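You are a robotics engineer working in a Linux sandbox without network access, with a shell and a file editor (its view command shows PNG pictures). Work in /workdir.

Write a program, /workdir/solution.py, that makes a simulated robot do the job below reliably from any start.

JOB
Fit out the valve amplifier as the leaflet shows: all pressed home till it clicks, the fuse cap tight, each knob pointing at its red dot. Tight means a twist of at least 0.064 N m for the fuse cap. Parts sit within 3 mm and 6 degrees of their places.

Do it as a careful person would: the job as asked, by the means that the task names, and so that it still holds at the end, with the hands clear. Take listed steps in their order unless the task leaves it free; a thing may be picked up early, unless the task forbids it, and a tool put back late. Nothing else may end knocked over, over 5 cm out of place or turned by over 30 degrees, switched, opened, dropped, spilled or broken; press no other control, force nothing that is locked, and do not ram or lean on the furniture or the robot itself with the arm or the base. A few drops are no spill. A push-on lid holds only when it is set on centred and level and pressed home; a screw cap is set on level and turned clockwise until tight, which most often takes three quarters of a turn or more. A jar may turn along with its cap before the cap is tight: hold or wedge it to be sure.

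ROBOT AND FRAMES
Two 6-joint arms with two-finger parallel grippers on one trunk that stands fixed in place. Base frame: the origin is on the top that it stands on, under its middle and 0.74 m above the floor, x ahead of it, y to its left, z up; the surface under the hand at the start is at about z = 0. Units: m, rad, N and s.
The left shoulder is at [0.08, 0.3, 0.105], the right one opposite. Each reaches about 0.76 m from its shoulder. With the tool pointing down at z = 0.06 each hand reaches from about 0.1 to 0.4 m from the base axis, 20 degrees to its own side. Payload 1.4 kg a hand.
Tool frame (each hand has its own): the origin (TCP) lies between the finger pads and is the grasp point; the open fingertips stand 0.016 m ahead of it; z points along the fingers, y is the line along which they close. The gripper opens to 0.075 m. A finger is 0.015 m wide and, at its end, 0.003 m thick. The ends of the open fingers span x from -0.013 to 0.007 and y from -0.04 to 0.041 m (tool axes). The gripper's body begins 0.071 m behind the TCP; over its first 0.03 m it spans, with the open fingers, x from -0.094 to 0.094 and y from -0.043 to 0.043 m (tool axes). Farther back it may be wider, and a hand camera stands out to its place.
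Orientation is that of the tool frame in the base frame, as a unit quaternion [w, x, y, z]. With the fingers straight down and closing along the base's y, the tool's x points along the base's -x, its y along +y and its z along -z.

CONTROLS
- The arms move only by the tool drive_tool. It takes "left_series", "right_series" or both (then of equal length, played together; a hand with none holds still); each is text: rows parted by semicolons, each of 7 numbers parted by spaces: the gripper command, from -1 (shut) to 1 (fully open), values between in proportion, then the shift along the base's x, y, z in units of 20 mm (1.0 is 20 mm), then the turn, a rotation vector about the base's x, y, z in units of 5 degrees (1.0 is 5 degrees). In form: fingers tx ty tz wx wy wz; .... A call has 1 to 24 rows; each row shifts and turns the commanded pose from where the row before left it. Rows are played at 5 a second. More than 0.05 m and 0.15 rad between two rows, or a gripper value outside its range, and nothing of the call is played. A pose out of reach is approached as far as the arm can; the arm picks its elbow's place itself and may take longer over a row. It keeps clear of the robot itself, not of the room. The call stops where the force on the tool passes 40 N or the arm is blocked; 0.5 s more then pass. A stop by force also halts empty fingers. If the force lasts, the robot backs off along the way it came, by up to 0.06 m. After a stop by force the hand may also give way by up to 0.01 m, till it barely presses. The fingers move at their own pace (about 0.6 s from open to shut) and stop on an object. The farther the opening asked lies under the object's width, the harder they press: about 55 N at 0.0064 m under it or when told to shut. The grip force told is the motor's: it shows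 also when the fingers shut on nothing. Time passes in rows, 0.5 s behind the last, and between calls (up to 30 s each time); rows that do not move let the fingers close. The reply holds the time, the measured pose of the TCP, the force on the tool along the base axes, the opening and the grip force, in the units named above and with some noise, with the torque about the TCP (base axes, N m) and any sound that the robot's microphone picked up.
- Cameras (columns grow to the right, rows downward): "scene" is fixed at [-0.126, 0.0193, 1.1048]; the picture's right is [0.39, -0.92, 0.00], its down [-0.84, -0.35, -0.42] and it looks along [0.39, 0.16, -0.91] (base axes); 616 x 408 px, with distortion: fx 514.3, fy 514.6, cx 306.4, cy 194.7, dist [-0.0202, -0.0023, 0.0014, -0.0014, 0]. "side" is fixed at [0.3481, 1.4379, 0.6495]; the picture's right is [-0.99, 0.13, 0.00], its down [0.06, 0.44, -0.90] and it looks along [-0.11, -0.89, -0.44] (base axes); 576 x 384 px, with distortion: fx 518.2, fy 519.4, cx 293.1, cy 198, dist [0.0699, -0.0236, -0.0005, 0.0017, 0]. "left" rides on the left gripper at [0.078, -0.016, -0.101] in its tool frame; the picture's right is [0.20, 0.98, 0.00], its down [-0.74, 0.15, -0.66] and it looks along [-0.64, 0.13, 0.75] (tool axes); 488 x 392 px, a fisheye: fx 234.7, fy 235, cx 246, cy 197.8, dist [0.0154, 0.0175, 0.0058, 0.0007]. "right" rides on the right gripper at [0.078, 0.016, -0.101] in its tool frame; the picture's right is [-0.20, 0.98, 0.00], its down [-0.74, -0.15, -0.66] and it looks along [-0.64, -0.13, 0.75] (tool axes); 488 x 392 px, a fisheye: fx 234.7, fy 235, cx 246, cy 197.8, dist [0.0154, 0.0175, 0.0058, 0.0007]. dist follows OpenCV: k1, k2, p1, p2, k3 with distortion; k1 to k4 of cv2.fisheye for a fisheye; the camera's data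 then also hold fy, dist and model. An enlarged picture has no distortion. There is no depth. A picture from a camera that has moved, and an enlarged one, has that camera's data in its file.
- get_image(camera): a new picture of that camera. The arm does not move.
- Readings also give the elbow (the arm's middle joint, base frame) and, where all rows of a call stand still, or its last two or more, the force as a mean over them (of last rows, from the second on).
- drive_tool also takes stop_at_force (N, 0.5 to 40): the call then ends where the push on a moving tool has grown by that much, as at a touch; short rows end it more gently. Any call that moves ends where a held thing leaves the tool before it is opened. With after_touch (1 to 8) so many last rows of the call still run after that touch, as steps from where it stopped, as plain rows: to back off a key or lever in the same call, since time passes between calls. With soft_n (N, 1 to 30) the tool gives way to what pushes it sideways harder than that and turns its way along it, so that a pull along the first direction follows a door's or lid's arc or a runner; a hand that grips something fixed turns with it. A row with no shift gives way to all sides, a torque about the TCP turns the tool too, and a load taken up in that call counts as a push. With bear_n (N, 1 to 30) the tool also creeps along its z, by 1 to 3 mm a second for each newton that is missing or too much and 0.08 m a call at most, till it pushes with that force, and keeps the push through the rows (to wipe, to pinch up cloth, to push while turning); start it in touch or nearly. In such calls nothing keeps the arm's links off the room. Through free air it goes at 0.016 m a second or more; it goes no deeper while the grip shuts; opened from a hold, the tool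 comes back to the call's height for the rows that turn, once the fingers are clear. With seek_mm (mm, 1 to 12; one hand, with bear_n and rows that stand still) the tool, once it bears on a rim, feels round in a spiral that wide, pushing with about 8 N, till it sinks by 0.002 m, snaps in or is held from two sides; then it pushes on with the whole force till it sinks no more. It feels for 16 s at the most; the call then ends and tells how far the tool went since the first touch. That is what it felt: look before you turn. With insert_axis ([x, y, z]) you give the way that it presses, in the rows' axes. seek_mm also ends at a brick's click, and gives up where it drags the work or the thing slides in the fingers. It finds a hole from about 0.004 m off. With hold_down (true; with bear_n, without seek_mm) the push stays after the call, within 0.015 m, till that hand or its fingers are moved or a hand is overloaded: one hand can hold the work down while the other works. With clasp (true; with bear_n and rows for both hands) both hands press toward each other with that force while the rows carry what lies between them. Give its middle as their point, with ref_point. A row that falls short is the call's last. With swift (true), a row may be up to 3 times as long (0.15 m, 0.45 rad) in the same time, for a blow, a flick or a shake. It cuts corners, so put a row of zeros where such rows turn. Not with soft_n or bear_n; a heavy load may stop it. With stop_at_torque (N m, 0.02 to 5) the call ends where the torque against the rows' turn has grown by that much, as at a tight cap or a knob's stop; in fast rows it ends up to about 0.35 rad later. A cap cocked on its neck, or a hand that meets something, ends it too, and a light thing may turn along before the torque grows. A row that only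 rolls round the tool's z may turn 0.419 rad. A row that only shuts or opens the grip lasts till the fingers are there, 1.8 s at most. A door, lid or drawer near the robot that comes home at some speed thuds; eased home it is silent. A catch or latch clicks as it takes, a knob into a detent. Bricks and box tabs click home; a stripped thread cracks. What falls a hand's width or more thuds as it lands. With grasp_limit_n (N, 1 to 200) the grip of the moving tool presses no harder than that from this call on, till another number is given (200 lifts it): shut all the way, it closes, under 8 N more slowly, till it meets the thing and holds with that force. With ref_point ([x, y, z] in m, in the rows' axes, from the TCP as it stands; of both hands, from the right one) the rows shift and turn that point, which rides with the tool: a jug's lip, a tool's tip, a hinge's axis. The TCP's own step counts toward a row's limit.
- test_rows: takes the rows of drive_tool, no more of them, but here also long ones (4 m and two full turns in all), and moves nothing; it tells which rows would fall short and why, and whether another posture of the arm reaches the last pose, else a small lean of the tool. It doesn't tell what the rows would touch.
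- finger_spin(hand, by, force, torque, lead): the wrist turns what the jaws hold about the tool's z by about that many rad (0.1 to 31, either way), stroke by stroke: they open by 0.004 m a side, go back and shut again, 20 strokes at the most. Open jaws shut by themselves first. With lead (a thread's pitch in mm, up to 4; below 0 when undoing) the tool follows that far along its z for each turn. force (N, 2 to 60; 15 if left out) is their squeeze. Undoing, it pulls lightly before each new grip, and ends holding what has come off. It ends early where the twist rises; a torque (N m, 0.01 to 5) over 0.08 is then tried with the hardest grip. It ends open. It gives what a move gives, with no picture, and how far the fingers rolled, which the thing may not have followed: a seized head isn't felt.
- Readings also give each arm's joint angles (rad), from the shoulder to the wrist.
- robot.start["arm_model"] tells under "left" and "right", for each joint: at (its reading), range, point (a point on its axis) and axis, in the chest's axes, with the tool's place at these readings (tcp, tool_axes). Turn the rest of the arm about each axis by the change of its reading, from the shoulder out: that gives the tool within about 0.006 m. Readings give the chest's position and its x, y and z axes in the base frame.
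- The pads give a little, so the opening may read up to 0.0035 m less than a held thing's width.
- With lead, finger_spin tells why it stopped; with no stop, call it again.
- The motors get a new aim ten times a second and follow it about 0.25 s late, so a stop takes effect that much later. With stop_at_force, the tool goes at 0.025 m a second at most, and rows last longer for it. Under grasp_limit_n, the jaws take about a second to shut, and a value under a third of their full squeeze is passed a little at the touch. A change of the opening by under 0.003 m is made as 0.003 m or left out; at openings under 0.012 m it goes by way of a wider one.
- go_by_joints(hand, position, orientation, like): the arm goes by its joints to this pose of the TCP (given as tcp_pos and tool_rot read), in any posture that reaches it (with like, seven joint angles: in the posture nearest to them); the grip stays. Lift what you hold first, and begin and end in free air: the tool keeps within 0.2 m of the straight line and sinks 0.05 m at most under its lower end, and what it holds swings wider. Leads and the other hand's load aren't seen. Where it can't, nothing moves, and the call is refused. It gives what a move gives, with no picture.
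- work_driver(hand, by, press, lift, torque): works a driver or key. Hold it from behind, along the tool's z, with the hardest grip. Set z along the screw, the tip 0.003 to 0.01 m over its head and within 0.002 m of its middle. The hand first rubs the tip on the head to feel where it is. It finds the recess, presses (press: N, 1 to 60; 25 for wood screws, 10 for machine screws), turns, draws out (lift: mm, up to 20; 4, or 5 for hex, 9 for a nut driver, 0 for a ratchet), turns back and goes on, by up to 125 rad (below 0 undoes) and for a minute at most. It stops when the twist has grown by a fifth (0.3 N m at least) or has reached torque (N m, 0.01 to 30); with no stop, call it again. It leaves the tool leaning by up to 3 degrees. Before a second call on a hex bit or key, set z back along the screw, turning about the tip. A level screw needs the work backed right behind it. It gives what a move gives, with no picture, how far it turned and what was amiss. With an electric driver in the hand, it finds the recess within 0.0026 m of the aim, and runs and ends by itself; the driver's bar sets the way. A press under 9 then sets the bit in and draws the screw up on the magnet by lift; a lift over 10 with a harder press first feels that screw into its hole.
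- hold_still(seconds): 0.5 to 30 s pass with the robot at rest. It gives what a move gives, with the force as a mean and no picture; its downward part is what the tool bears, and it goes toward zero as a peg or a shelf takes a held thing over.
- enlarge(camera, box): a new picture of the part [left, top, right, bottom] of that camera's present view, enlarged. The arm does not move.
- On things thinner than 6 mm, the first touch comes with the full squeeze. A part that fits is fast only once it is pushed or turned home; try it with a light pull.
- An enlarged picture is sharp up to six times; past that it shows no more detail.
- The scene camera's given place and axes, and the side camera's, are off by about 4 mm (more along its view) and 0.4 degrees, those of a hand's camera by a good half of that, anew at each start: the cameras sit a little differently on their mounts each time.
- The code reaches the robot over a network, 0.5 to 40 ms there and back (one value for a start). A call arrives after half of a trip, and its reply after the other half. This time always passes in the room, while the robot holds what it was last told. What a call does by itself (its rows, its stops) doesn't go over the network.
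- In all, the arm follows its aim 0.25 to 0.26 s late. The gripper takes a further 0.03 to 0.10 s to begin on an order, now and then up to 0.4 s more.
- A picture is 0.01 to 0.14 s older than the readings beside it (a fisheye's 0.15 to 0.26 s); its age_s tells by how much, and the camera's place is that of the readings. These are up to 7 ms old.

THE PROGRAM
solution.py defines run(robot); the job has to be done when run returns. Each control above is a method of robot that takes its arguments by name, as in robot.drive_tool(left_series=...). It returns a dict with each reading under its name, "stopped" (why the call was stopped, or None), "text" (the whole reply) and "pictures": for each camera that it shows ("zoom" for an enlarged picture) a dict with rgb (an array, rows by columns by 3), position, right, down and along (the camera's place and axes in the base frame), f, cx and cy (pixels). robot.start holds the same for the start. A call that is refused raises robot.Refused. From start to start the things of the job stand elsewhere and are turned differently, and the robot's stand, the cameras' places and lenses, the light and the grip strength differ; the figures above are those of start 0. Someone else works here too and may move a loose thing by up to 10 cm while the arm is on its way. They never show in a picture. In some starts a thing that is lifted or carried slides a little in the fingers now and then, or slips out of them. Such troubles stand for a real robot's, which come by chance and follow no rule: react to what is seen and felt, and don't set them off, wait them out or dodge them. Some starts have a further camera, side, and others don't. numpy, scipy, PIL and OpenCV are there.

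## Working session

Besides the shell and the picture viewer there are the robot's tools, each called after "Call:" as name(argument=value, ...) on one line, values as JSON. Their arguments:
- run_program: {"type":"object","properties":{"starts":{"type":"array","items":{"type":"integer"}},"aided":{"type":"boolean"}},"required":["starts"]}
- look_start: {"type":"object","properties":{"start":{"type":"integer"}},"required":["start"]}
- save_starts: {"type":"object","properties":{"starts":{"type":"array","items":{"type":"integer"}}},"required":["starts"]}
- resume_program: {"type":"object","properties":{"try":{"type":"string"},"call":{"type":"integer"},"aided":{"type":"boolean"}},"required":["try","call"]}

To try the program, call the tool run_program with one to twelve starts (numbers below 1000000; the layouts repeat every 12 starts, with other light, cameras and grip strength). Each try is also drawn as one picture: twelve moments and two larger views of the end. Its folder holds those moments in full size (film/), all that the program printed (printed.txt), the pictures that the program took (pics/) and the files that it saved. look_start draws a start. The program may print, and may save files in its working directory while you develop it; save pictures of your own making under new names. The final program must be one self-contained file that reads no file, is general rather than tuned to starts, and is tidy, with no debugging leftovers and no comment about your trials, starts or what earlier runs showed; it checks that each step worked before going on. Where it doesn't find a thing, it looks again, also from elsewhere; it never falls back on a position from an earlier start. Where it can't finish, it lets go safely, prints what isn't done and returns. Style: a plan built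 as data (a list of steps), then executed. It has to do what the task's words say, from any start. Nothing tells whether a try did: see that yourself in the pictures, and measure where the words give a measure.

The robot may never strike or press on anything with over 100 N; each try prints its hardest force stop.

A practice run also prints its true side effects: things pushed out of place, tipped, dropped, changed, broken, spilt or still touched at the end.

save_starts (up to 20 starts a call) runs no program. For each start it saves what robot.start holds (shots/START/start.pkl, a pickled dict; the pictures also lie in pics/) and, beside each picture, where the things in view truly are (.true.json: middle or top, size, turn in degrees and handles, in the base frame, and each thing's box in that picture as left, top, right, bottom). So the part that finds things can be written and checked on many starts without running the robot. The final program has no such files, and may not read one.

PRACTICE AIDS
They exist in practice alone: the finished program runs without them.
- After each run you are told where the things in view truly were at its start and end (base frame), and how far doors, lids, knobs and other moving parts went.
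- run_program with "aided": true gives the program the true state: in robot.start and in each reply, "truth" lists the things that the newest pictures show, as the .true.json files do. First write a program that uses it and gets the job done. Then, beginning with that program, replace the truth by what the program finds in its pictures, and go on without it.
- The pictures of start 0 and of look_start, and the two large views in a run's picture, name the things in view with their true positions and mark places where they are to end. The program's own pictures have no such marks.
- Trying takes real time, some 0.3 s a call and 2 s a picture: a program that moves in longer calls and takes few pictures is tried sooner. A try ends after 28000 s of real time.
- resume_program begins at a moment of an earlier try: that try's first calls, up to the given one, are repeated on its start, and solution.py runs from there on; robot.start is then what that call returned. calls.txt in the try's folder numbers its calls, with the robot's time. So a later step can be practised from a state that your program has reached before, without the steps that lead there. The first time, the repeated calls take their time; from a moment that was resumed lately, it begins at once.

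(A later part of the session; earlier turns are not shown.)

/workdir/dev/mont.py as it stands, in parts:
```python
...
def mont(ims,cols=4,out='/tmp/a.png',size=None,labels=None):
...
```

Call:
run_program(starts=[200,201,202,203,204,205,206,207,208,209,210,211], aided=false)

```text
start 200: the program ran to its end; ended at 1956 s after 1584 calls; force stops 1, the hardest at 40 N; side effects: none; picture: runs/032_start200/film.png
truly, at the start (base frame, m): valve amplifier chassis middle [0.247, 0.021, 0.057], turned -166.0 degrees; ceramic fuse middle [0.324, -0.249, 0.024], turned -88.0 degrees; output valve middle [0.198, 0.381, 0.052], turned -87.0 degrees; output valve middle [0.317, 0.387, 0.052], turned -87.0 degrees; rectifier valve middle [0.261, 0.314, 0.056], turned -87.0 degrees; preamp valve middle [0.196, 0.311, 0.042], turned -87.0 degrees; valve shield middle [0.384, -0.188, 0.052], turned -88.0 degrees; preamp valve middle [0.326, 0.317, 0.042], turned -87.0 degrees; valve shield middle [0.388, -0.304, 0.052], turned -88.0 degrees; pointer knob middle [0.26, -0.193, 0.029], turned -88.0 degrees; pointer knob middle [0.262, -0.251, 0.029], turned -88.0 degrees; pointer knob middle [0.264, -0.309, 0.029], turned -88.0 degrees; fuse cap middle [0.326, -0.306, 0.033], turned -88.0 degrees; pilot lens middle [0.322, -0.191, 0.029], turned -88.0 degrees; amplifier parts board middle [0.324, -0.249, 0.01], turned -88.0 degrees; valve block middle [0.259, 0.349, 0.01], turned -87.0 degrees
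truly, at the end (base frame, m): valve amplifier chassis middle [0.253, 0.045, 0.057], turned -174.0 degrees; output valve middle [0.258, -0.003, 0.101], turned -85.0 degrees; output valve middle [0.314, 0.003, 0.1], turned -114.0 degrees; rectifier valve middle [0.202, -0.009, 0.104], turned -99.0 degrees; preamp valve middle [0.38, 0.094, 0.09], turned 21.0 degrees; valve shield middle [0.38, 0.094, 0.09], turned -99.0 degrees; preamp valve middle [0.333, 0.068, 0.09], turned -128.0 degrees; valve shield middle [0.333, 0.068, 0.09], turned -9.0 degrees; pointer knob middle [0.232, 0.095, 0.068], turned -174.0 degrees; pointer knob middle [0.178, 0.09, 0.068], turned -174.0 degrees; pointer knob middle [0.287, 0.101, 0.068], turned -173.0 degrees; fuse cap middle [0.152, 0.047, 0.083], turned 85.0 degrees; pilot lens middle [0.113, 0.083, 0.068], turned -174.0 degrees
fuse cap: the fuse cap does not go in
fuse cap: the chassis is not where it was
The amplifier is fitted out.

start 201: the program ran to its end; ended at 1940 s after 1582 calls; force stops 0; side effects: none; picture: runs/032_start201/film.png
truly, at the start (base frame, m): valve amplifier chassis middle [0.291, -0.221, 0.057], turned -74.0 degrees; ceramic fuse middle [0.267, -0.551, 0.024], turned -110.0 degrees; output valve middle [0.125, 0.148, 0.015], turned -43.0 degrees; output valve middle [0.305, 0.085, 0.052], turned -90.0 degrees; rectifier valve middle [0.245, 0.015, 0.056], turned -90.0 degrees; preamp valve middle [0.18, 0.015, 0.042], turned -90.0 degrees; valve shield middle [0.346, -0.518, 0.052], turned -110.0 degrees; preamp valve middle [0.31, 0.015, 0.042], turned -90.0 degrees; valve shield middle [0.306, -0.627, 0.052], turned -110.0 degrees; pointer knob middle [0.229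, -0.476, 0.029], turned -110.0 degrees; pointer knob middle [0.209, -0.53, 0.029], turned -110.0 degrees; pointer knob middle [0.189, -0.585, 0.029], turned -110.0 degrees; fuse cap middle [0.248, -0.606, 0.033], turned -110.0 degrees; pilot lens middle [0.287, -0.497, 0.029], turned -110.0 degrees; blue shorts middle [0.414, 0.347, 0.031], its own corners (two of the hem, then the upper outer ends) [[0.381, 0.294, 0.001], [0.481, 0.255, 0.001], [0.483, 0.431, 0.001], [0.352, 0.374, 0.002]], the middle of its top edge [0.329, 0.432, 0.001], 20% lying open; amplifier leaflet middle [0.566, -0.413, 0.133], turned -95.0 degrees
truly, at the end (base frame, m): valve amplifier chassis middle [0.291, -0.221, 0.057], turned -74.0 degrees; ceramic fuse middle [0.308, -0.32, 0.075], turned -164.0 degrees; output valve middle [0.322, -0.154, 0.1], turned -162.0 degrees; output valve middle [0.337, -0.208, 0.1], turned -179.0 degrees; rectifier valve middle [0.353, -0.261, 0.104], turned -135.0 degrees; preamp valve middle [0.255, -0.146, 0.09], turned -148.0 degrees; valve shield middle [0.255, -0.146, 0.09], turned -44.0 degrees; preamp valve middle [0.221, -0.104, 0.09], turned -13.0 degrees; valve shield middle [0.221, -0.104, 0.09], turned 31.0 degrees; pointer knob middle [0.245, -0.25, 0.068], turned -74.0 degrees; pointer knob middle [0.23, -0.197, 0.068], turned -74.0 degrees; pointer knob middle [0.261, -0.303, 0.068], turned -74.0 degrees; fuse cap middle [0.307, -0.32, 0.083], turned -164.0 degrees; pilot lens middle [0.279, -0.365, 0.068], turned -164.0 degrees
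left output valve: the left arm was stopped: stopped in row 16 (left hand): the held thing left the tool; the commanded pose is now the measured one
The amplifier is fitted out.

start 202: the program ran to its end; ended at 1977 s after 1611 calls; force stops 0; side effects: none; picture: runs/032_start202/film.png
truly, at the start (base frame, m): valve amplifier chassis middle [0.286, 0.32, 0.057], turned 85.0 degrees; ceramic fuse middle [0.313, -0.003, 0.024], turned -88.0 degrees; output valve middle [0.11, 0.678, 0.015], turned 9.0 degrees; output valve middle [0.311, 0.634, 0.052], turned -89.0 degrees; rectifier valve middle [0.252, 0.563, 0.056], turned -89.0 degrees; preamp valve middle [0.187, 0.562, 0.042], turned -89.0 degrees; valve shield middle [0.373, 0.058, 0.052], turned -88.0 degrees; preamp valve middle [0.317, 0.564, 0.042], turned -89.0 degrees; valve shield middle [0.378, -0.058, 0.052], turned -88.0 degrees; pointer knob middle [0.249, 0.053, 0.029], turned -88.0 degrees; pointer knob middle [0.251, -0.005, 0.029], turned -88.0 degrees; pointer knob middle [0.254, -0.063, 0.029], turned -88.0 degrees; fuse cap middle [0.316, -0.061, 0.033], turned -88.0 degrees; pilot lens middle [0.311, 0.055, 0.029], turned -88.0 degrees; red band t-shirt middle [0.377, -0.223, 0.037], its own corners (two of the hem, then the upper outer ends) [[0.436, -0.197, 0.001], [0.386, -0.244, 0.001], [0.272, -0.211, 0.006], [0.351, -0.182, 0.001]], the middle of its top edge [0.365, -0.209, 0.076], 16% lying open; amplifier leaflet middle [0.548, 0.144, 0.133], turned -84.0 degrees
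truly, at the end (base frame, m): valve amplifier chassis middle [0.286, 0.32, 0.057], turned 85.0 degrees; ceramic fuse middle [0.306, 0.419, 0.075], turned -19.0 degrees; output valve middle [0.233, 0.268, 0.1], turned 80.0 degrees; output valve middle [0.238, 0.324, 0.1], turned -80.0 degrees; rectifier valve middle [0.243, 0.38, 0.104], turned -170.0 degrees; preamp valve middle [0.309, 0.185, 0.09], turned 176.0 degrees; valve shield middle [0.293, 0.237, 0.09], turned -35.0 degrees; preamp valve middle [0.293, 0.237, 0.09], turned -80.0 degrees; valve shield middle [0.309, 0.185, 0.09], turned -140.0 degrees; pointer knob middle [0.344, 0.385, 0.068], turned 85.0 degrees; pointer knob middle [0.334, 0.276, 0.068], turned 85.0 degrees; pointer knob middle [0.339, 0.33, 0.068], turned 84.0 degrees; fuse cap middle [0.306, 0.419, 0.083], turned -35.0 degrees; pilot lens middle [0.349, 0.45, 0.068], turned -50.0 degrees
The amplifier is fitted out.

start 203: the program ran to its end; ended at 1851 s after 1587 calls; force stops 0; side effects: none; picture: runs/032_start203/film.png
truly, at the start (base frame, m): valve amplifier chassis middle [0.248, 0.069, 0.057], turned 3.0 degrees; output valve middle [0.123, 0.43, 0.015], turned -49.0 degrees; output valve middle [0.305, 0.385, 0.052], turned -90.0 degrees; rectifier valve middle [0.245, 0.315, 0.056], turned -90.0 degrees; preamp valve middle [0.18, 0.315, 0.042], turned -90.0 degrees; valve shield middle [0.277, -0.092, 0.052], turned -61.0 degrees; preamp valve middle [0.31, 0.315, 0.042], turned -90.0 degrees; valve shield middle [0.333, -0.194, 0.052], turned -61.0 degrees; pointer knob middle [0.168, -0.152, 0.029], turned -61.0 degrees; pointer knob middle [0.196, -0.203, 0.029], turned -61.0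 degrees; pointer knob middle [0.224, -0.254, 0.029], turned -61.0 degrees; fuse cap middle [0.278, -0.224, 0.033], turned -61.0 degrees; pilot lens middle [0.222, -0.122, 0.029], turned -61.0 degrees; valve block middle [0.245, 0.35, 0.01], turned -90.0 degrees; red band t-shirt middle [0.377, -0.473, 0.037], its own corners (two of the hem, then the upper outer ends) [[0.436, -0.447, 0.001], [0.386, -0.494, 0.001], [0.272, -0.461, 0.006], [0.351, -0.432, 0.001]], the middle of its top edge [0.365, -0.459, 0.076], 16% lying open; amplifier parts board middle [0.25, -0.173, 0.01], turned -61.0 degrees
truly, at the end (base frame, m): valve amplifier chassis middle [0.248, 0.069, 0.057], turned 3.0 degrees; output valve middle [0.19, 0.114, 0.1], turned 164.0 degrees; output valve middle [0.246, 0.117, 0.101], turned -102.0 degrees; rectifier valve middle [0.302, 0.12, 0.104], turned -133.0 degrees; preamp valve middle [0.118, 0.027, 0.09], turned 77.0 degrees; valve shield middle [0.167, 0.051, 0.09], turned -72.0 degrees; preamp valve middle [0.167, 0.051, 0.09], turned -162.0 degrees; valve shield middle [0.118, 0.027, 0.09], turned -13.0 degrees; pointer knob middle [0.266, 0.018, 0.068], turned 3.0 degrees; pointer knob middle [0.321, 0.02, 0.068], turned 3.0 degrees; pointer knob middle [0.211, 0.015, 0.068], turned 3.0 degrees; fuse cap middle [0.349, 0.062, 0.083], turned 3.0 degrees; pilot lens middle [0.386, 0.024, 0.068], turned -87.0 degrees
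The amplifier is fitted out.

start 204: the program ran to its end; ended at 1824 s after 1595 calls; force stops 0; side effects: none; picture: runs/032_start204/film.png
truly, at the start (base frame, m): valve amplifier chassis middle [0.293, 0.282, 0.057], turned -83.0 degrees; ceramic fuse middle [0.286, -0.048, 0.024], turned -59.0 degrees; output valve middle [0.137, 0.647, 0.015], turned -55.0 degrees; output valve middle [0.305, 0.585, 0.052], turned -90.0 degrees; rectifier valve middle [0.245, 0.515, 0.056], turned -90.0 degrees; preamp valve middle [0.18, 0.515, 0.042], turned -90.0 degrees; valve shield middle [0.309, 0.034, 0.052], turned -59.0 degrees; preamp valve middle [0.31, 0.515, 0.042], turned -90.0 degrees; valve shield middle [0.369, -0.065, 0.052], turned -59.0 degrees; pointer knob middle [0.203, -0.03, 0.029], turned -59.0 degrees; pointer knob middle [0.233, -0.08, 0.029], turned -59.0 degrees; pointer knob middle [0.263, -0.13, 0.029], turned -59.0 degrees; fuse cap middle [0.316, -0.097, 0.033], turned -59.0 degrees; pilot lens middle [0.256, 0.002, 0.029], turned -59.0 degrees; red band t-shirt middle [0.377, -0.272, 0.037], its own corners (two of the hem, then the upper outer ends) [[0.436, -0.247, 0.001], [0.386, -0.294, 0.001], [0.271, -0.261, 0.006], [0.351, -0.232, 0.001]], the middle of its top edge [0.364, -0.255, 0.073], 17% lying open; amplifier leaflet middle [0.556, 0.133, 0.133], turned -84.0 degrees
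truly, at the end (base frame, m): valve amplifier chassis middle [0.293, 0.282, 0.057], turned -83.0 degrees; output valve middle [0.334, 0.344, 0.1], turned 77.0 degrees; output valve middle [0.34, 0.288, 0.1], turned 157.0 degrees; rectifier valve middle [0.347, 0.232, 0.104], turned -144.0 degrees; preamp valve middle [0.269, 0.362, 0.09], turned 172.0 degrees; valve shield middle [0.269, 0.362, 0.09], turned -53.0 degrees; preamp valve middle [0.242, 0.409, 0.09], turned -53.0 degrees; valve shield middle [0.242, 0.409, 0.09], turned -38.0 degrees; pointer knob middle [0.243, 0.261, 0.068], turned -84.0 degrees; pointer knob middle [0.236, 0.316, 0.068], turned -83.0 degrees; pointer knob middle [0.25, 0.207, 0.068], turned -83.0 degrees; fuse cap middle [0.293, 0.182, 0.083], turned 7.0 degrees; pilot lens middle [0.257, 0.142, 0.068], turned -54.0 degrees; valve block middle [0.246, 0.55, 0.01], turned -90.0 degrees
The amplifier is fitted out.

start 205: the program ran to its end; ended at 2104 s after 1724 calls; force stops 0; side effects: none; picture: runs/032_start205/film.png
truly, at the start (base frame, m): valve amplifier chassis middle [0.251, 0.059, 0.057], turned 0.0 degrees; ceramic fuse middle [0.29, -0.169, 0.024], turned -71.0 degrees; output valve middle [0.116, 0.435, 0.015], turned -95.0 degrees; output valve middle [0.305, 0.385, 0.052], turned -90.0 degrees; rectifier valve middle [0.245, 0.315, 0.056], turned -90.0 degrees; preamp valve middle [0.18, 0.315, 0.042], turned -90.0 degrees; valve shield middle [0.329, -0.094, 0.052], turned -71.0 degrees; preamp valve middle [0.31, 0.315, 0.042], turned -90.0 degrees; valve shield middle [0.367, -0.203, 0.052], turned -71.0 degrees; pointer knob middle [0.212, -0.134, 0.029], turned -71.0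 degrees; pointer knob middle [0.231, -0.189, 0.029], turned -71.0 degrees; pointer knob middle [0.25, -0.244, 0.029], turned -71.0 degrees; fuse cap middle [0.309, -0.223, 0.033], turned -71.0 degrees; pilot lens middle [0.271, -0.114, 0.029], turned -71.0 degrees; valve block middle [0.245, 0.35, 0.01], turned -90.0 degrees; red band t-shirt middle [0.377, -0.473, 0.037], its own corners (two of the hem, then the upper outer ends) [[0.436, -0.447, 0.001], [0.386, -0.494, 0.001], [0.272, -0.461, 0.006], [0.351, -0.432, 0.001]], the middle of its top edge [0.365, -0.459, 0.076], 16% lying open
truly, at the end (base frame, m): valve amplifier chassis middle [0.251, 0.059, 0.057], turned 0.0 degrees; ceramic fuse middle [0.351, 0.047, 0.075], turned -165.0 degrees; output valve middle [0.195, 0.107, 0.1], turned 162.0 degrees; output valve middle [0.251, 0.107, 0.1], turned -105.0 degrees; rectifier valve middle [0.307, 0.107, 0.104], turned -165.0 degrees; preamp valve middle [0.119, 0.024, 0.09], turned 75.0 degrees; valve shield middle [0.169, 0.045, 0.09], turned -105.0 degrees; preamp valve middle [0.169, 0.045, 0.09], turned -165.0 degrees; valve shield middle [0.119, 0.024, 0.09], turned -120.0 degrees; pointer knob middle [0.211, 0.007, 0.068], turned 0.0 degrees; pointer knob middle [0.321, 0.007, 0.068], turned 0.0 degrees; pointer knob middle [0.266, 0.007, 0.068], turned -1.0 degrees; fuse cap middle [0.351, 0.047, 0.083], turned 1.0 degrees; pilot lens middle [0.386, 0.007, 0.068], turned -90.0 degrees
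The amplifier is fitted out.

start 206: the program ran to its end; ended at 1801 s after 1527 calls; force stops 0; side effects: none; picture: runs/032_start206/film.png
truly, at the start (base frame, m): valve amplifier chassis middle [0.302, 0.084, 0.057], turned -99.0 degrees; ceramic fuse middle [0.241, -0.215, 0.024], turned -96.0 degrees; output valve middle [0.185, 0.385, 0.052], turned -90.0 degrees; output valve middle [0.305, 0.385, 0.052], turned -90.0 degrees; rectifier valve middle [0.245, 0.315, 0.056], turned -90.0 degrees; preamp valve middle [0.18, 0.315, 0.042], turned -90.0 degrees; valve shield middle [0.308, -0.164, 0.052], turned -96.0 degrees; preamp valve middle [0.31, 0.315, 0.042], turned -90.0 degrees; valve shield middle [0.297, -0.279, 0.052], turned -96.0 degrees; pointer knob middle [0.185, -0.151, 0.029], turned -96.0 degrees; pointer knob middle [0.179, -0.209, 0.029], turned -96.0 degrees; pointer knob middle [0.173, -0.267, 0.029], turned -96.0 degrees; fuse cap middle [0.235, -0.273, 0.033], turned -96.0 degrees; pilot lens middle [0.247, -0.158, 0.029], turned -96.0 degrees; valve block middle [0.245, 0.35, 0.01], turned -90.0 degrees; red band t-shirt middle [0.377, -0.473, 0.037], its own corners (two of the hem, then the upper outer ends) [[0.436, -0.447, 0.001], [0.386, -0.494, 0.001], [0.272, -0.461, 0.006], [0.351, -0.432, 0.001]], the middle of its top edge [0.365, -0.459, 0.076], 16% lying open
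truly, at the end (base frame, m): valve amplifier chassis middle [0.302, 0.084, 0.057], turned -99.0 degrees; output valve middle [0.358, 0.132, 0.101], turned -159.0 degrees; output valve middle [0.35, 0.077, 0.1], turned 141.0 degrees; rectifier valve middle [0.341, 0.021, 0.104], turned -98.0 degrees; preamp valve middle [0.288, 0.22, 0.09], turned -24.0 degrees; valve shield middle [0.301, 0.167, 0.09], turned -114.0 degrees; preamp valve middle [0.301, 0.167, 0.09], turned -130.0 degrees; valve shield middle [0.288, 0.22, 0.09], turned -158.0 degrees; pointer knob middle [0.257, 0.131, 0.068], turned -99.0 degrees; pointer knob middle [0.248, 0.077, 0.068], turned -98.0 degrees; pointer knob middle [0.24, 0.023, 0.068], turned -98.0 degrees; fuse cap middle [0.275, -0.013, 0.083], turned 81.0 degrees; pilot lens middle [0.23, -0.041, 0.068], turned 6.0 degrees
The amplifier is fitted out.

start 207: the program ran to its end; ended at 2271 s after 1763 calls; force stops 1, the hardest at 40 N; side effects: none; picture: runs/032_start207/film.png
truly, at the start (base frame, m): valve amplifier chassis middle [0.269, 0.071, 0.057], turned 82.0 degrees; ceramic fuse middle [0.245, -0.25, 0.024], turned -104.0 degrees; output valve middle [0.17, 0.448, 0.015], turned -110.0 degrees; output valve middle [0.314, 0.376, 0.052], turned -96.0 degrees; rectifier valve middle [0.247, 0.312, 0.056], turned -96.0 degrees; preamp valve middle [0.182, 0.319, 0.042], turned -96.0 degrees; valve shield middle [0.319, -0.208, 0.052], turned -104.0 degrees; preamp valve middle [0.311, 0.306, 0.042], turned -96.0 degrees; valve shield middle [0.292, -0.321, 0.052], turned -104.0 degrees; pointer knob middle [0.199, -0.179, 0.029], turned -104.0 degrees; pointer knob middle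 [0.185, -0.235, 0.029], turned -104.0 degrees; pointer knob middle [0.171, -0.292, 0.029], turned -104.0 degrees; fuse cap middle [0.232, -0.306, 0.033], turned -104.0 degrees; pilot lens middle [0.259, -0.193, 0.029], turned -104.0 degrees; valve block middle [0.25, 0.347, 0.01], turned -96.0 degrees; amplifier parts board middle [0.245, -0.25, 0.01], turned -104.0 degrees
truly, at the end (base frame, m): valve amplifier chassis middle [0.269, 0.071, 0.057], turned 82.0 degrees; output valve middle [0.214, 0.022, 0.1], turned 32.0 degrees; output valve middle [0.221, 0.078, 0.101], turned 171.0 degrees; rectifier valve middle [0.229, 0.133, 0.104], turned -142.0 degrees; preamp valve middle [0.286, -0.064, 0.09], turned -159.0 degrees; valve shield middle [0.286, -0.064, 0.09], turned -38.0 degrees; preamp valve middle [0.272, -0.012, 0.09], turned -98.0 degrees; valve shield middle [0.272, -0.012, 0.09], turned -98.0 degrees; pointer knob middle [0.315, 0.025, 0.068], turned 85.0 degrees; pointer knob middle [0.323, 0.079, 0.068], turned 82.0 degrees; pointer knob middle [0.33, 0.134, 0.068], turned 83.0 degrees; fuse cap middle [0.294, 0.169, 0.083], turned -52.0 degrees; pilot lens middle [0.338, 0.198, 0.068], turned -143.0 degrees
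left output valve: the valve block is not where it was
The amplifier is fitted out.

start 208: the program ran to its end; ended at 2011 s after 1628 calls; force stops 0; side effects: none; picture: runs/032_start208/film.png
truly, at the start (base frame, m): valve amplifier chassis middle [0.277, 0.288, 0.057], turned -83.0 degrees; ceramic fuse middle [0.271, -0.025, 0.024], turned -90.0 degrees; output valve middle [0.06, 0.631, 0.015], turned 80.0 degrees; output valve middle [0.255, 0.585, 0.052], turned -90.0 degrees; rectifier valve middle [0.195, 0.515, 0.056], turned -90.0 degrees; preamp valve middle [0.13, 0.515, 0.042], turned -90.0 degrees; valve shield middle [0.332, 0.034, 0.052], turned -90.0 degrees; preamp valve middle [0.26, 0.515, 0.042], turned -90.0 degrees; valve shield middle [0.333, -0.082, 0.052], turned -90.0 degrees; pointer knob middle [0.208, 0.033, 0.029], turned -90.0 degrees; pointer knob middle [0.209, -0.025, 0.029], turned -90.0 degrees; pointer knob middle [0.209, -0.083, 0.029], turned -90.0 degrees; fuse cap middle [0.271, -0.083, 0.033], turned -90.0 degrees; pilot lens middle [0.27, 0.033, 0.029], turned -90.0 degrees; red band t-shirt middle [0.327, -0.273, 0.037], its own corners (two of the hem, then the upper outer ends) [[0.386, -0.247, 0.001], [0.336, -0.294, 0.001], [0.222, -0.261, 0.006], [0.301, -0.232, 0.001]], the middle of its top edge [0.315, -0.259, 0.076], 16% lying open; amplifier leaflet middle [0.527, 0.141, 0.133], turned -92.0 degrees
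truly, at the end (base frame, m): valve amplifier chassis middle [0.277, 0.289, 0.057], turned -83.0 degrees; ceramic fuse middle [0.277, 0.187, 0.075], turned -98.0 degrees; output valve middle [0.318, 0.35, 0.101], turned -137.0 degrees; output valve middle [0.324, 0.294, 0.1], turned 142.0 degrees; rectifier valve middle [0.331, 0.239, 0.104], turned -159.0 degrees; preamp valve middle [0.253, 0.368, 0.09], turned 141.0 degrees; valve shield middle [0.253, 0.368, 0.09], turned -84.0 degrees; preamp valve middle [0.226, 0.416, 0.09], turned -54.0 degrees; valve shield middle [0.226, 0.415, 0.09], turned -53.0 degrees; pointer knob middle [0.227, 0.268, 0.068], turned -83.0 degrees; pointer knob middle [0.22, 0.322, 0.068], turned -83.0 degrees; pointer knob middle [0.233, 0.213, 0.068], turned -84.0 degrees; fuse cap middle [0.277, 0.188, 0.083], turned -9.0 degrees; pilot lens middle [0.241, 0.148, 0.068], turned -83.0 degrees; valve block middle [0.196, 0.55, 0.01], turned -90.0 degrees
left output valve: the output valve is not where it was
The amplifier is fitted out.

start 209: the program ran to its end; ended at 1819 s after 1526 calls; force stops 0; side effects: none; picture: runs/032_start209/film.png
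truly, at the start (base frame, m): valve amplifier chassis middle [0.252, 0.278, 0.057], turned -90.0 degrees; ceramic fuse middle [0.256, -0.031, 0.024], turned -85.0 degrees; output valve middle [0.107, 0.595, 0.015], turned -100.0 degrees; output valve middle [0.305, 0.585, 0.052], turned -90.0 degrees; rectifier valve middle [0.245, 0.515, 0.056], turned -90.0 degrees; preamp valve middle [0.18, 0.515, 0.042], turned -90.0 degrees; valve shield middle [0.313, 0.032, 0.052], turned -85.0 degrees; preamp valve middle [0.31, 0.515, 0.042], turned -90.0 degrees; valve shield middle [0.323, -0.084, 0.052], turned -85.0 degrees; pointer knob middle [0.19, 0.022, 0.029], turned -85.0 degrees; pointer knob middle [0.194, -0.036, 0.029], turned -85.0 degrees; pointer knob middle [0.199, -0.093, 0.029], turned -85.0 degrees; fuse cap middle [0.261, -0.088, 0.033], turned -85.0 degrees; pilot lens middle [0.252, 0.027, 0.029], turned -85.0 degrees; red band t-shirt middle [0.377, -0.272, 0.037], its own corners (two of the hem, then the upper outer ends) [[0.436, -0.247, 0.001], [0.386, -0.294, 0.001], [0.271, -0.261, 0.006], [0.351, -0.232, 0.001]], the middle of its top edge [0.363, -0.254, 0.073], 17% lying open; amplifier leaflet middle [0.534, 0.087, 0.133], turned -92.0 degrees
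truly, at the end (base frame, m): valve amplifier chassis middle [0.252, 0.278, 0.057], turned -91.0 degrees; ceramic fuse middle [0.24, 0.178, 0.075], turned -105.0 degrees; output valve middle [0.301, 0.334, 0.1], turned -171.0 degrees; output valve middle [0.3, 0.277, 0.1], turned -75.0 degrees; rectifier valve middle [0.3, 0.221, 0.104], turned -150.0 degrees; preamp valve middle [0.239, 0.36, 0.09], turned -165.0 degrees; valve shield middle [0.239, 0.36, 0.09], turned -76.0 degrees; preamp valve middle [0.218, 0.41, 0.09], turned -46.0 degrees; valve shield middle [0.218, 0.41, 0.09], turned 60.0 degrees; pointer knob middle [0.2, 0.318, 0.068], turned -91.0 degrees; pointer knob middle [0.2, 0.263, 0.068], turned -91.0 degrees; pointer knob middle [0.199, 0.208, 0.068], turned -91.0 degrees; fuse cap middle [0.239, 0.178, 0.083], turned -30.0 degrees; pilot lens middle [0.199, 0.143, 0.068], turned -91.0 degrees; valve block middle [0.245, 0.55, 0.01], turned -90.0 degrees
The amplifier is fitted out.

start 210: the program ran to its end; ended at 1987 s after 1632 calls; force stops 0; side effects: none; picture: runs/032_start210/film.png
truly, at the start (base frame, m): valve amplifier chassis middle [0.245, 0.277, 0.057], turned -80.0 degrees; output valve middle [0.118, 0.65, 0.015], turned 56.0 degrees; output valve middle [0.305, 0.585, 0.052], turned -90.0 degrees; rectifier valve middle [0.245, 0.515, 0.056], turned -90.0 degrees; preamp valve middle [0.18, 0.515, 0.042], turned -90.0 degrees; valve shield middle [0.308, 0.02, 0.052], turned -93.0 degrees; preamp valve middle [0.31, 0.515, 0.042], turned -90.0 degrees; valve shield middle [0.302, -0.096, 0.052], turned -93.0 degrees; pointer knob middle [0.184, 0.026, 0.029], turned -93.0 degrees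; pointer knob middle [0.181, -0.032, 0.029], turned -93.0 degrees; pointer knob middle [0.179, -0.09, 0.029], turned -93.0 degrees; fuse cap middle [0.24, -0.093, 0.033], turned -93.0 degrees; pilot lens middle [0.246, 0.023, 0.029], turned -93.0 degrees; red band t-shirt middle [0.377, -0.272, 0.037], its own corners (two of the hem, then the upper outer ends) [[0.436, -0.247, 0.001], [0.386, -0.294, 0.001], [0.271, -0.261, 0.006], [0.351, -0.232, 0.001]], the middle of its top edge [0.364, -0.256, 0.073], 17% lying open; amplifier leaflet middle [0.533, 0.176, 0.133], turned -103.0 degrees; valve block middle [0.245, 0.55, 0.01], turned -90.0 degrees
truly, at the end (base frame, m): valve amplifier chassis middle [0.245, 0.277, 0.057], turned -81.0 degrees; output valve middle [0.283, 0.341, 0.101], turned 154.0 degrees; output valve middle [0.292, 0.285, 0.1], turned 159.0 degrees; rectifier valve middle [0.302, 0.23, 0.104], turned -156.0 degrees; preamp valve middle [0.218, 0.356, 0.09], turned -95.0 degrees; valve shield middle [0.218, 0.356, 0.09], turned 9.0 degrees; preamp valve middle [0.189, 0.402, 0.09], turned -21.0 degrees; valve shield middle [0.189, 0.402, 0.09], turned 40.0 degrees; pointer knob middle [0.187, 0.308, 0.068], turned -81.0 degrees; pointer knob middle [0.205, 0.2, 0.068], turned -82.0 degrees; pointer knob middle [0.196, 0.254, 0.068], turned -81.0 degrees; fuse cap middle [0.25, 0.177, 0.083], turned -5.0 degrees; pilot lens middle [0.216, 0.136, 0.068], turned -80.0 degrees; valve block middle [0.247, 0.55, 0.01], turned -90.0 degrees
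left output valve: the output valve is not where it was
The amplifier is fitted out.

start 211: the program ran to its end; ended at 2120 s after 1747 calls; force stops 0; side effects: none; picture: runs/032_start211/film.png
truly, at the start (base frame, m): valve amplifier chassis middle [0.24, 0.085, 0.057], turned 79.0 degrees; ceramic fuse middle [0.283, -0.254, 0.024], turned -87.0 degrees; output valve middle [0.161, 0.449, 0.015], turned 72.0 degrees; output valve middle [0.305, 0.385, 0.052], turned -90.0 degrees; rectifier valve middle [0.245, 0.315, 0.056], turned -90.0 degrees; preamp valve middle [0.18, 0.315, 0.042], turned -90.0 degrees; valve shield middle [0.342, -0.193, 0.052], turned -87.0 degrees; preamp valve middle [0.31, 0.315, 0.042], turned -90.0 degrees; valve shield middle [0.347, -0.309, 0.052], turned -87.0 degrees; pointer knob middle [0.218, -0.2, 0.029], turned -87.0 degrees; pointer knob middle [0.221, -0.258, 0.029], turned -87.0 degrees; pointer knob middle [0.224, -0.315, 0.029], turned -87.0 degrees; fuse cap middle [0.286, -0.312, 0.033], turned -87.0 degrees; pilot lens middle [0.28, -0.197, 0.029], turned -87.0 degrees; amplifier parts board middle [0.283, -0.254, 0.01], turned -87.0 degrees; valve block middle [0.245, 0.35, 0.01], turned -90.0 degrees
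truly, at the end (base frame, m): valve amplifier chassis middle [0.24, 0.085, 0.057], turned 79.0 degrees; ceramic fuse middle [0.271, 0.18, 0.075], turned -41.0 degrees; output valve middle [0.182, 0.04, 0.1], turned -60.0 degrees; output valve middle [0.193, 0.094, 0.101], turned -176.0 degrees; rectifier valve middle [0.204, 0.149, 0.104], turned -100.0 degrees; preamp valve middle [0.248, -0.051, 0.09], turned -146.0 degrees; valve shield middle [0.248, -0.051, 0.09], turned -12.0 degrees; valve shield middle [0.238, 0.002, 0.09], turned 18.0 degrees; pointer knob middle [0.305, 0.144, 0.068], turned 79.0 degrees; pointer knob middle [0.294, 0.09, 0.068], turned 79.0 degrees; pointer knob middle [0.283, 0.036, 0.068], turned 75.0 degrees; fuse cap middle [0.271, 0.181, 0.083], turned -12.0 degrees; pilot lens middle [0.318, 0.207, 0.068], turned -131.0 degrees
left output valve: the left arm was stopped: stopped in row 6 (left hand): the held thing left the tool; the commanded pose is now the measured one
left output valve: the left arm was stopped: stopped in row 11 (left hand): the held thing left the tool; the commanded pose is now the measured one
The amplifier is fitted out.
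```

```bash
cd /workdir; cmp solution.py runs/032_start200/solution.py && cat src/[a-y]*.py | cmp - solution.py && echo "clean build = tried build"; cp solution.py dev/fallback_032.py; ls runs/032_start200 runs/032_start200/film; ls runs/032_start200/pics | wc -l; ls runs/032_start200/pics | tail -5; cat runs/032_start200/printed.txt; grep -vE "s (drive_tool|get_image|enlarge|test_rows)$" runs/032_start200/calls.txt | head
```

```text
clean build = tried build
runs/032_start200:
calls.txt
film
film.png
pics
printed.txt
solution.py

runs/032_start200/film:
00_0s.png
01_69s.png
02_153s.png
03_290s.png
04_474s.png
05_650s.png
06_946s.png
07_1178s.png
08_1480s.png
09_1650s.png
10_1757s.png
11_1956s.png
692
976_zoom.png
981_left.json
981_left.png
982_zoom.json
982_zoom.png
fuse cap: the fuse cap does not go in
fuse cap: the chassis is not where it was
The amplifier is fitted out.
```

View /workdir/runs/032_start200/film.png

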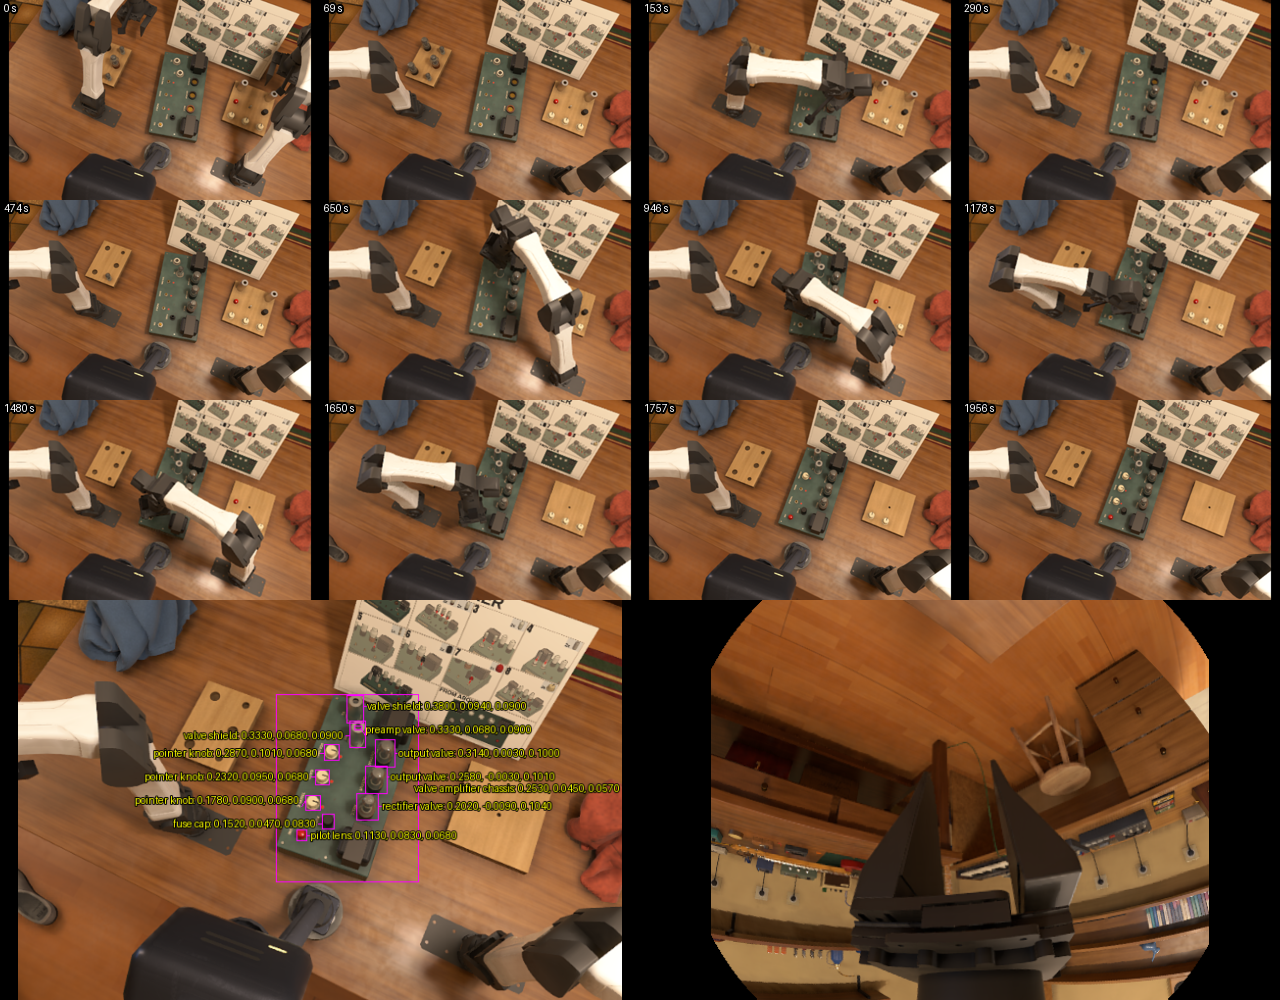

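```bash
cd /workdir/runs/032_start200; awk '$2>900 && $2<1130' calls.txt | awk '{printf "%s:%s:%s  ", $1,$2,substr($4,1,1)} END{print ""}' | fold -w 220; ls pics | grep png | sort -n | awk -F_ '$1>730 && $1<940' | tr '\n' ' '; cat /workdir/dev/mont.py
```

```text
757:903.4:d  758:904.5:d  759:905.6:d  760:906.4:d  761:906.4:g  762:906.4:e  763:912.3:d  764:913.4:d  765:914.6:d  766:919.9:d  767:921.0:d  768:922.2:d  769:922.9:d  770:922.9:g  771:923.0:e  772:928.8:d  773:930.0:d 
 774:931.1:d  775:936.4:d  776:937.6:d  777:938.7:d  778:939.4:d  779:939.5:g  780:939.5:e  781:945.3:d  782:946.4:d  783:947.5:d  784:952.7:d  785:953.8:d  786:954.9:d  787:955.7:d  788:955.7:g  789:955.7:e  790:961.3:d
  791:962.5:d  792:963.6:d  793:968.9:d  794:970.0:d  795:971.2:d  796:971.9:d  797:972.0:g  798:972.0:e  799:977.8:d  800:978.9:d  801:980.0:d  802:981.2:d  803:982.3:d  804:984.0:d  805:984.1:t  806:988.1:d  807:988.9:
d  808:988.9:g  809:988.9:e  810:990.5:d  811:991.6:d  812:992.5:d  813:997.5:d  814:998.3:d  815:998.3:g  816:1004.0:d  817:1006.1:d  818:1006.1:g  819:1010.9:e  820:1018.1:d  821:1020.5:d  822:1021.2:d  823:1021.2:g  8
24:1023.1:t  825:1028.5:d  826:1031.0:d  827:1031.8:d  828:1031.8:g  829:1031.8:e  830:1032.5:t  831:1033.8:d  832:1034.5:d  833:1034.6:g  834:1034.6:e  835:1035.9:d  836:1036.6:d  837:1037.4:d  838:1038.1:d  839:1038.1:
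g  840:1038.2:e  841:1039.4:d  842:1040.2:d  843:1041.0:d  844:1042.1:d  845:1043.2:d  846:1044.4:d  847:1045.5:d  848:1046.7:d  849:1047.8:d  850:1048.9:d  851:1049.6:d  852:1051.4:d  853:1056.7:d  854:1060.2:d  855:106
0.3:g  856:1066.3:d  857:1071.0:d  858:1071.7:d  859:1071.8:g  860:1072.1:e  861:1077.3:d  862:1078.0:d  863:1078.0:g  864:1078.4:e  865:1080.9:d  866:1081.6:d  867:1081.6:g  868:1082.0:e  869:1104.7:d  870:1107.6:d  871
:1113.1:d  872:1118.5:d  873:1121.4:d  874:1122.1:d  875:1122.2:g  876:1122.2:e  877:1123.1:t  878:1123.5:t  879:1128.2:d  880:1128.9:d  881:1128.9:g  882:1129.0:e  
743_right.png 744_zoom.png 747_scene.png 751_right.png 752_zoom.png 756_right.png 757_zoom.png 760_right.png 761_zoom.png 767_right.png 768_zoom.png 777_right.png 778_zoom.png 782_right.png 783_zoom.png 787_right.png 788_zoom.png 795_right.png 796_zoom.png 809_right.png 810_zoom.png 818_right.png 819_zoom.png 827_right.png 828_zoom.png 837_right.png 838_zoom.png 846_right.png 847_zoom.png 857_right.png 858_zoom.png 865_right.png 868_scene.png 869_zoom.png 873_right.png 878_right.png 879_zoom.png 883_right.png 884_zoom.png 889_right.png 890_zoom.png 906_scene.png 910_right.png 911_zoom.png 914_right.png 915_zoom.png 918_right.png 919_zoom.png 927_left.png 928_zoom.png 933_left.png 934_zoom.png import numpy as np, cv2
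def mont(ims,cols=4,out='/tmp/a.png',size=None,labels=None):
    if size: ims=[cv2.resize(i,size,interpolation=cv2.INTER_AREA) for i in ims]
    h=max(i.shape[0] for i in ims); w=max(i.shape[1] for i in ims); rows=(len(ims)+cols-1)//cols
    W=np.zeros((rows*h,cols*w,3),np.uint8)
    for k,i in enumerate(ims):
        if i.ndim==2: i=np.dstack([i]*3)
        y,x=k//cols*h,k%cols*w
        W[y:y+i.shape[0],x:x+i.shape[1]]=np.clip(i,0,255)
        if labels is not None: cv2.putText(W,str(labels[k]),(x+3,y+14),0,0.5,(0,255,255),1,cv2.LINE_AA)
    cv2.imwrite(out,W[:,:,::-1])
```

```bash
cd /workdir/dev; python - <<'E'
from mont import *
import glob
d='../runs/032_start200/pics/'
names=['752_zoom','757_zoom','761_zoom','768_zoom','778_zoom','783_zoom','788_zoom','796_zoom','810_zoom','819_zoom','828_zoom','838_zoom','847_zoom','858_zoom','879_zoom','890_zoom']
mont([cv2.imread(d+n+'.png')[:,:,::-1] for n in names],4,size=(330,330),labels=names)
names=['747_scene','868_scene','777_right','787_right','795_right','809_right','827_right','846_right','857_right']
mont([cv2.imread(d+n+'.png')[:,:,::-1] for n in names],3,out='/tmp/b.png',size=(488,392),labels=names)
E
```

```text
(no output)
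```

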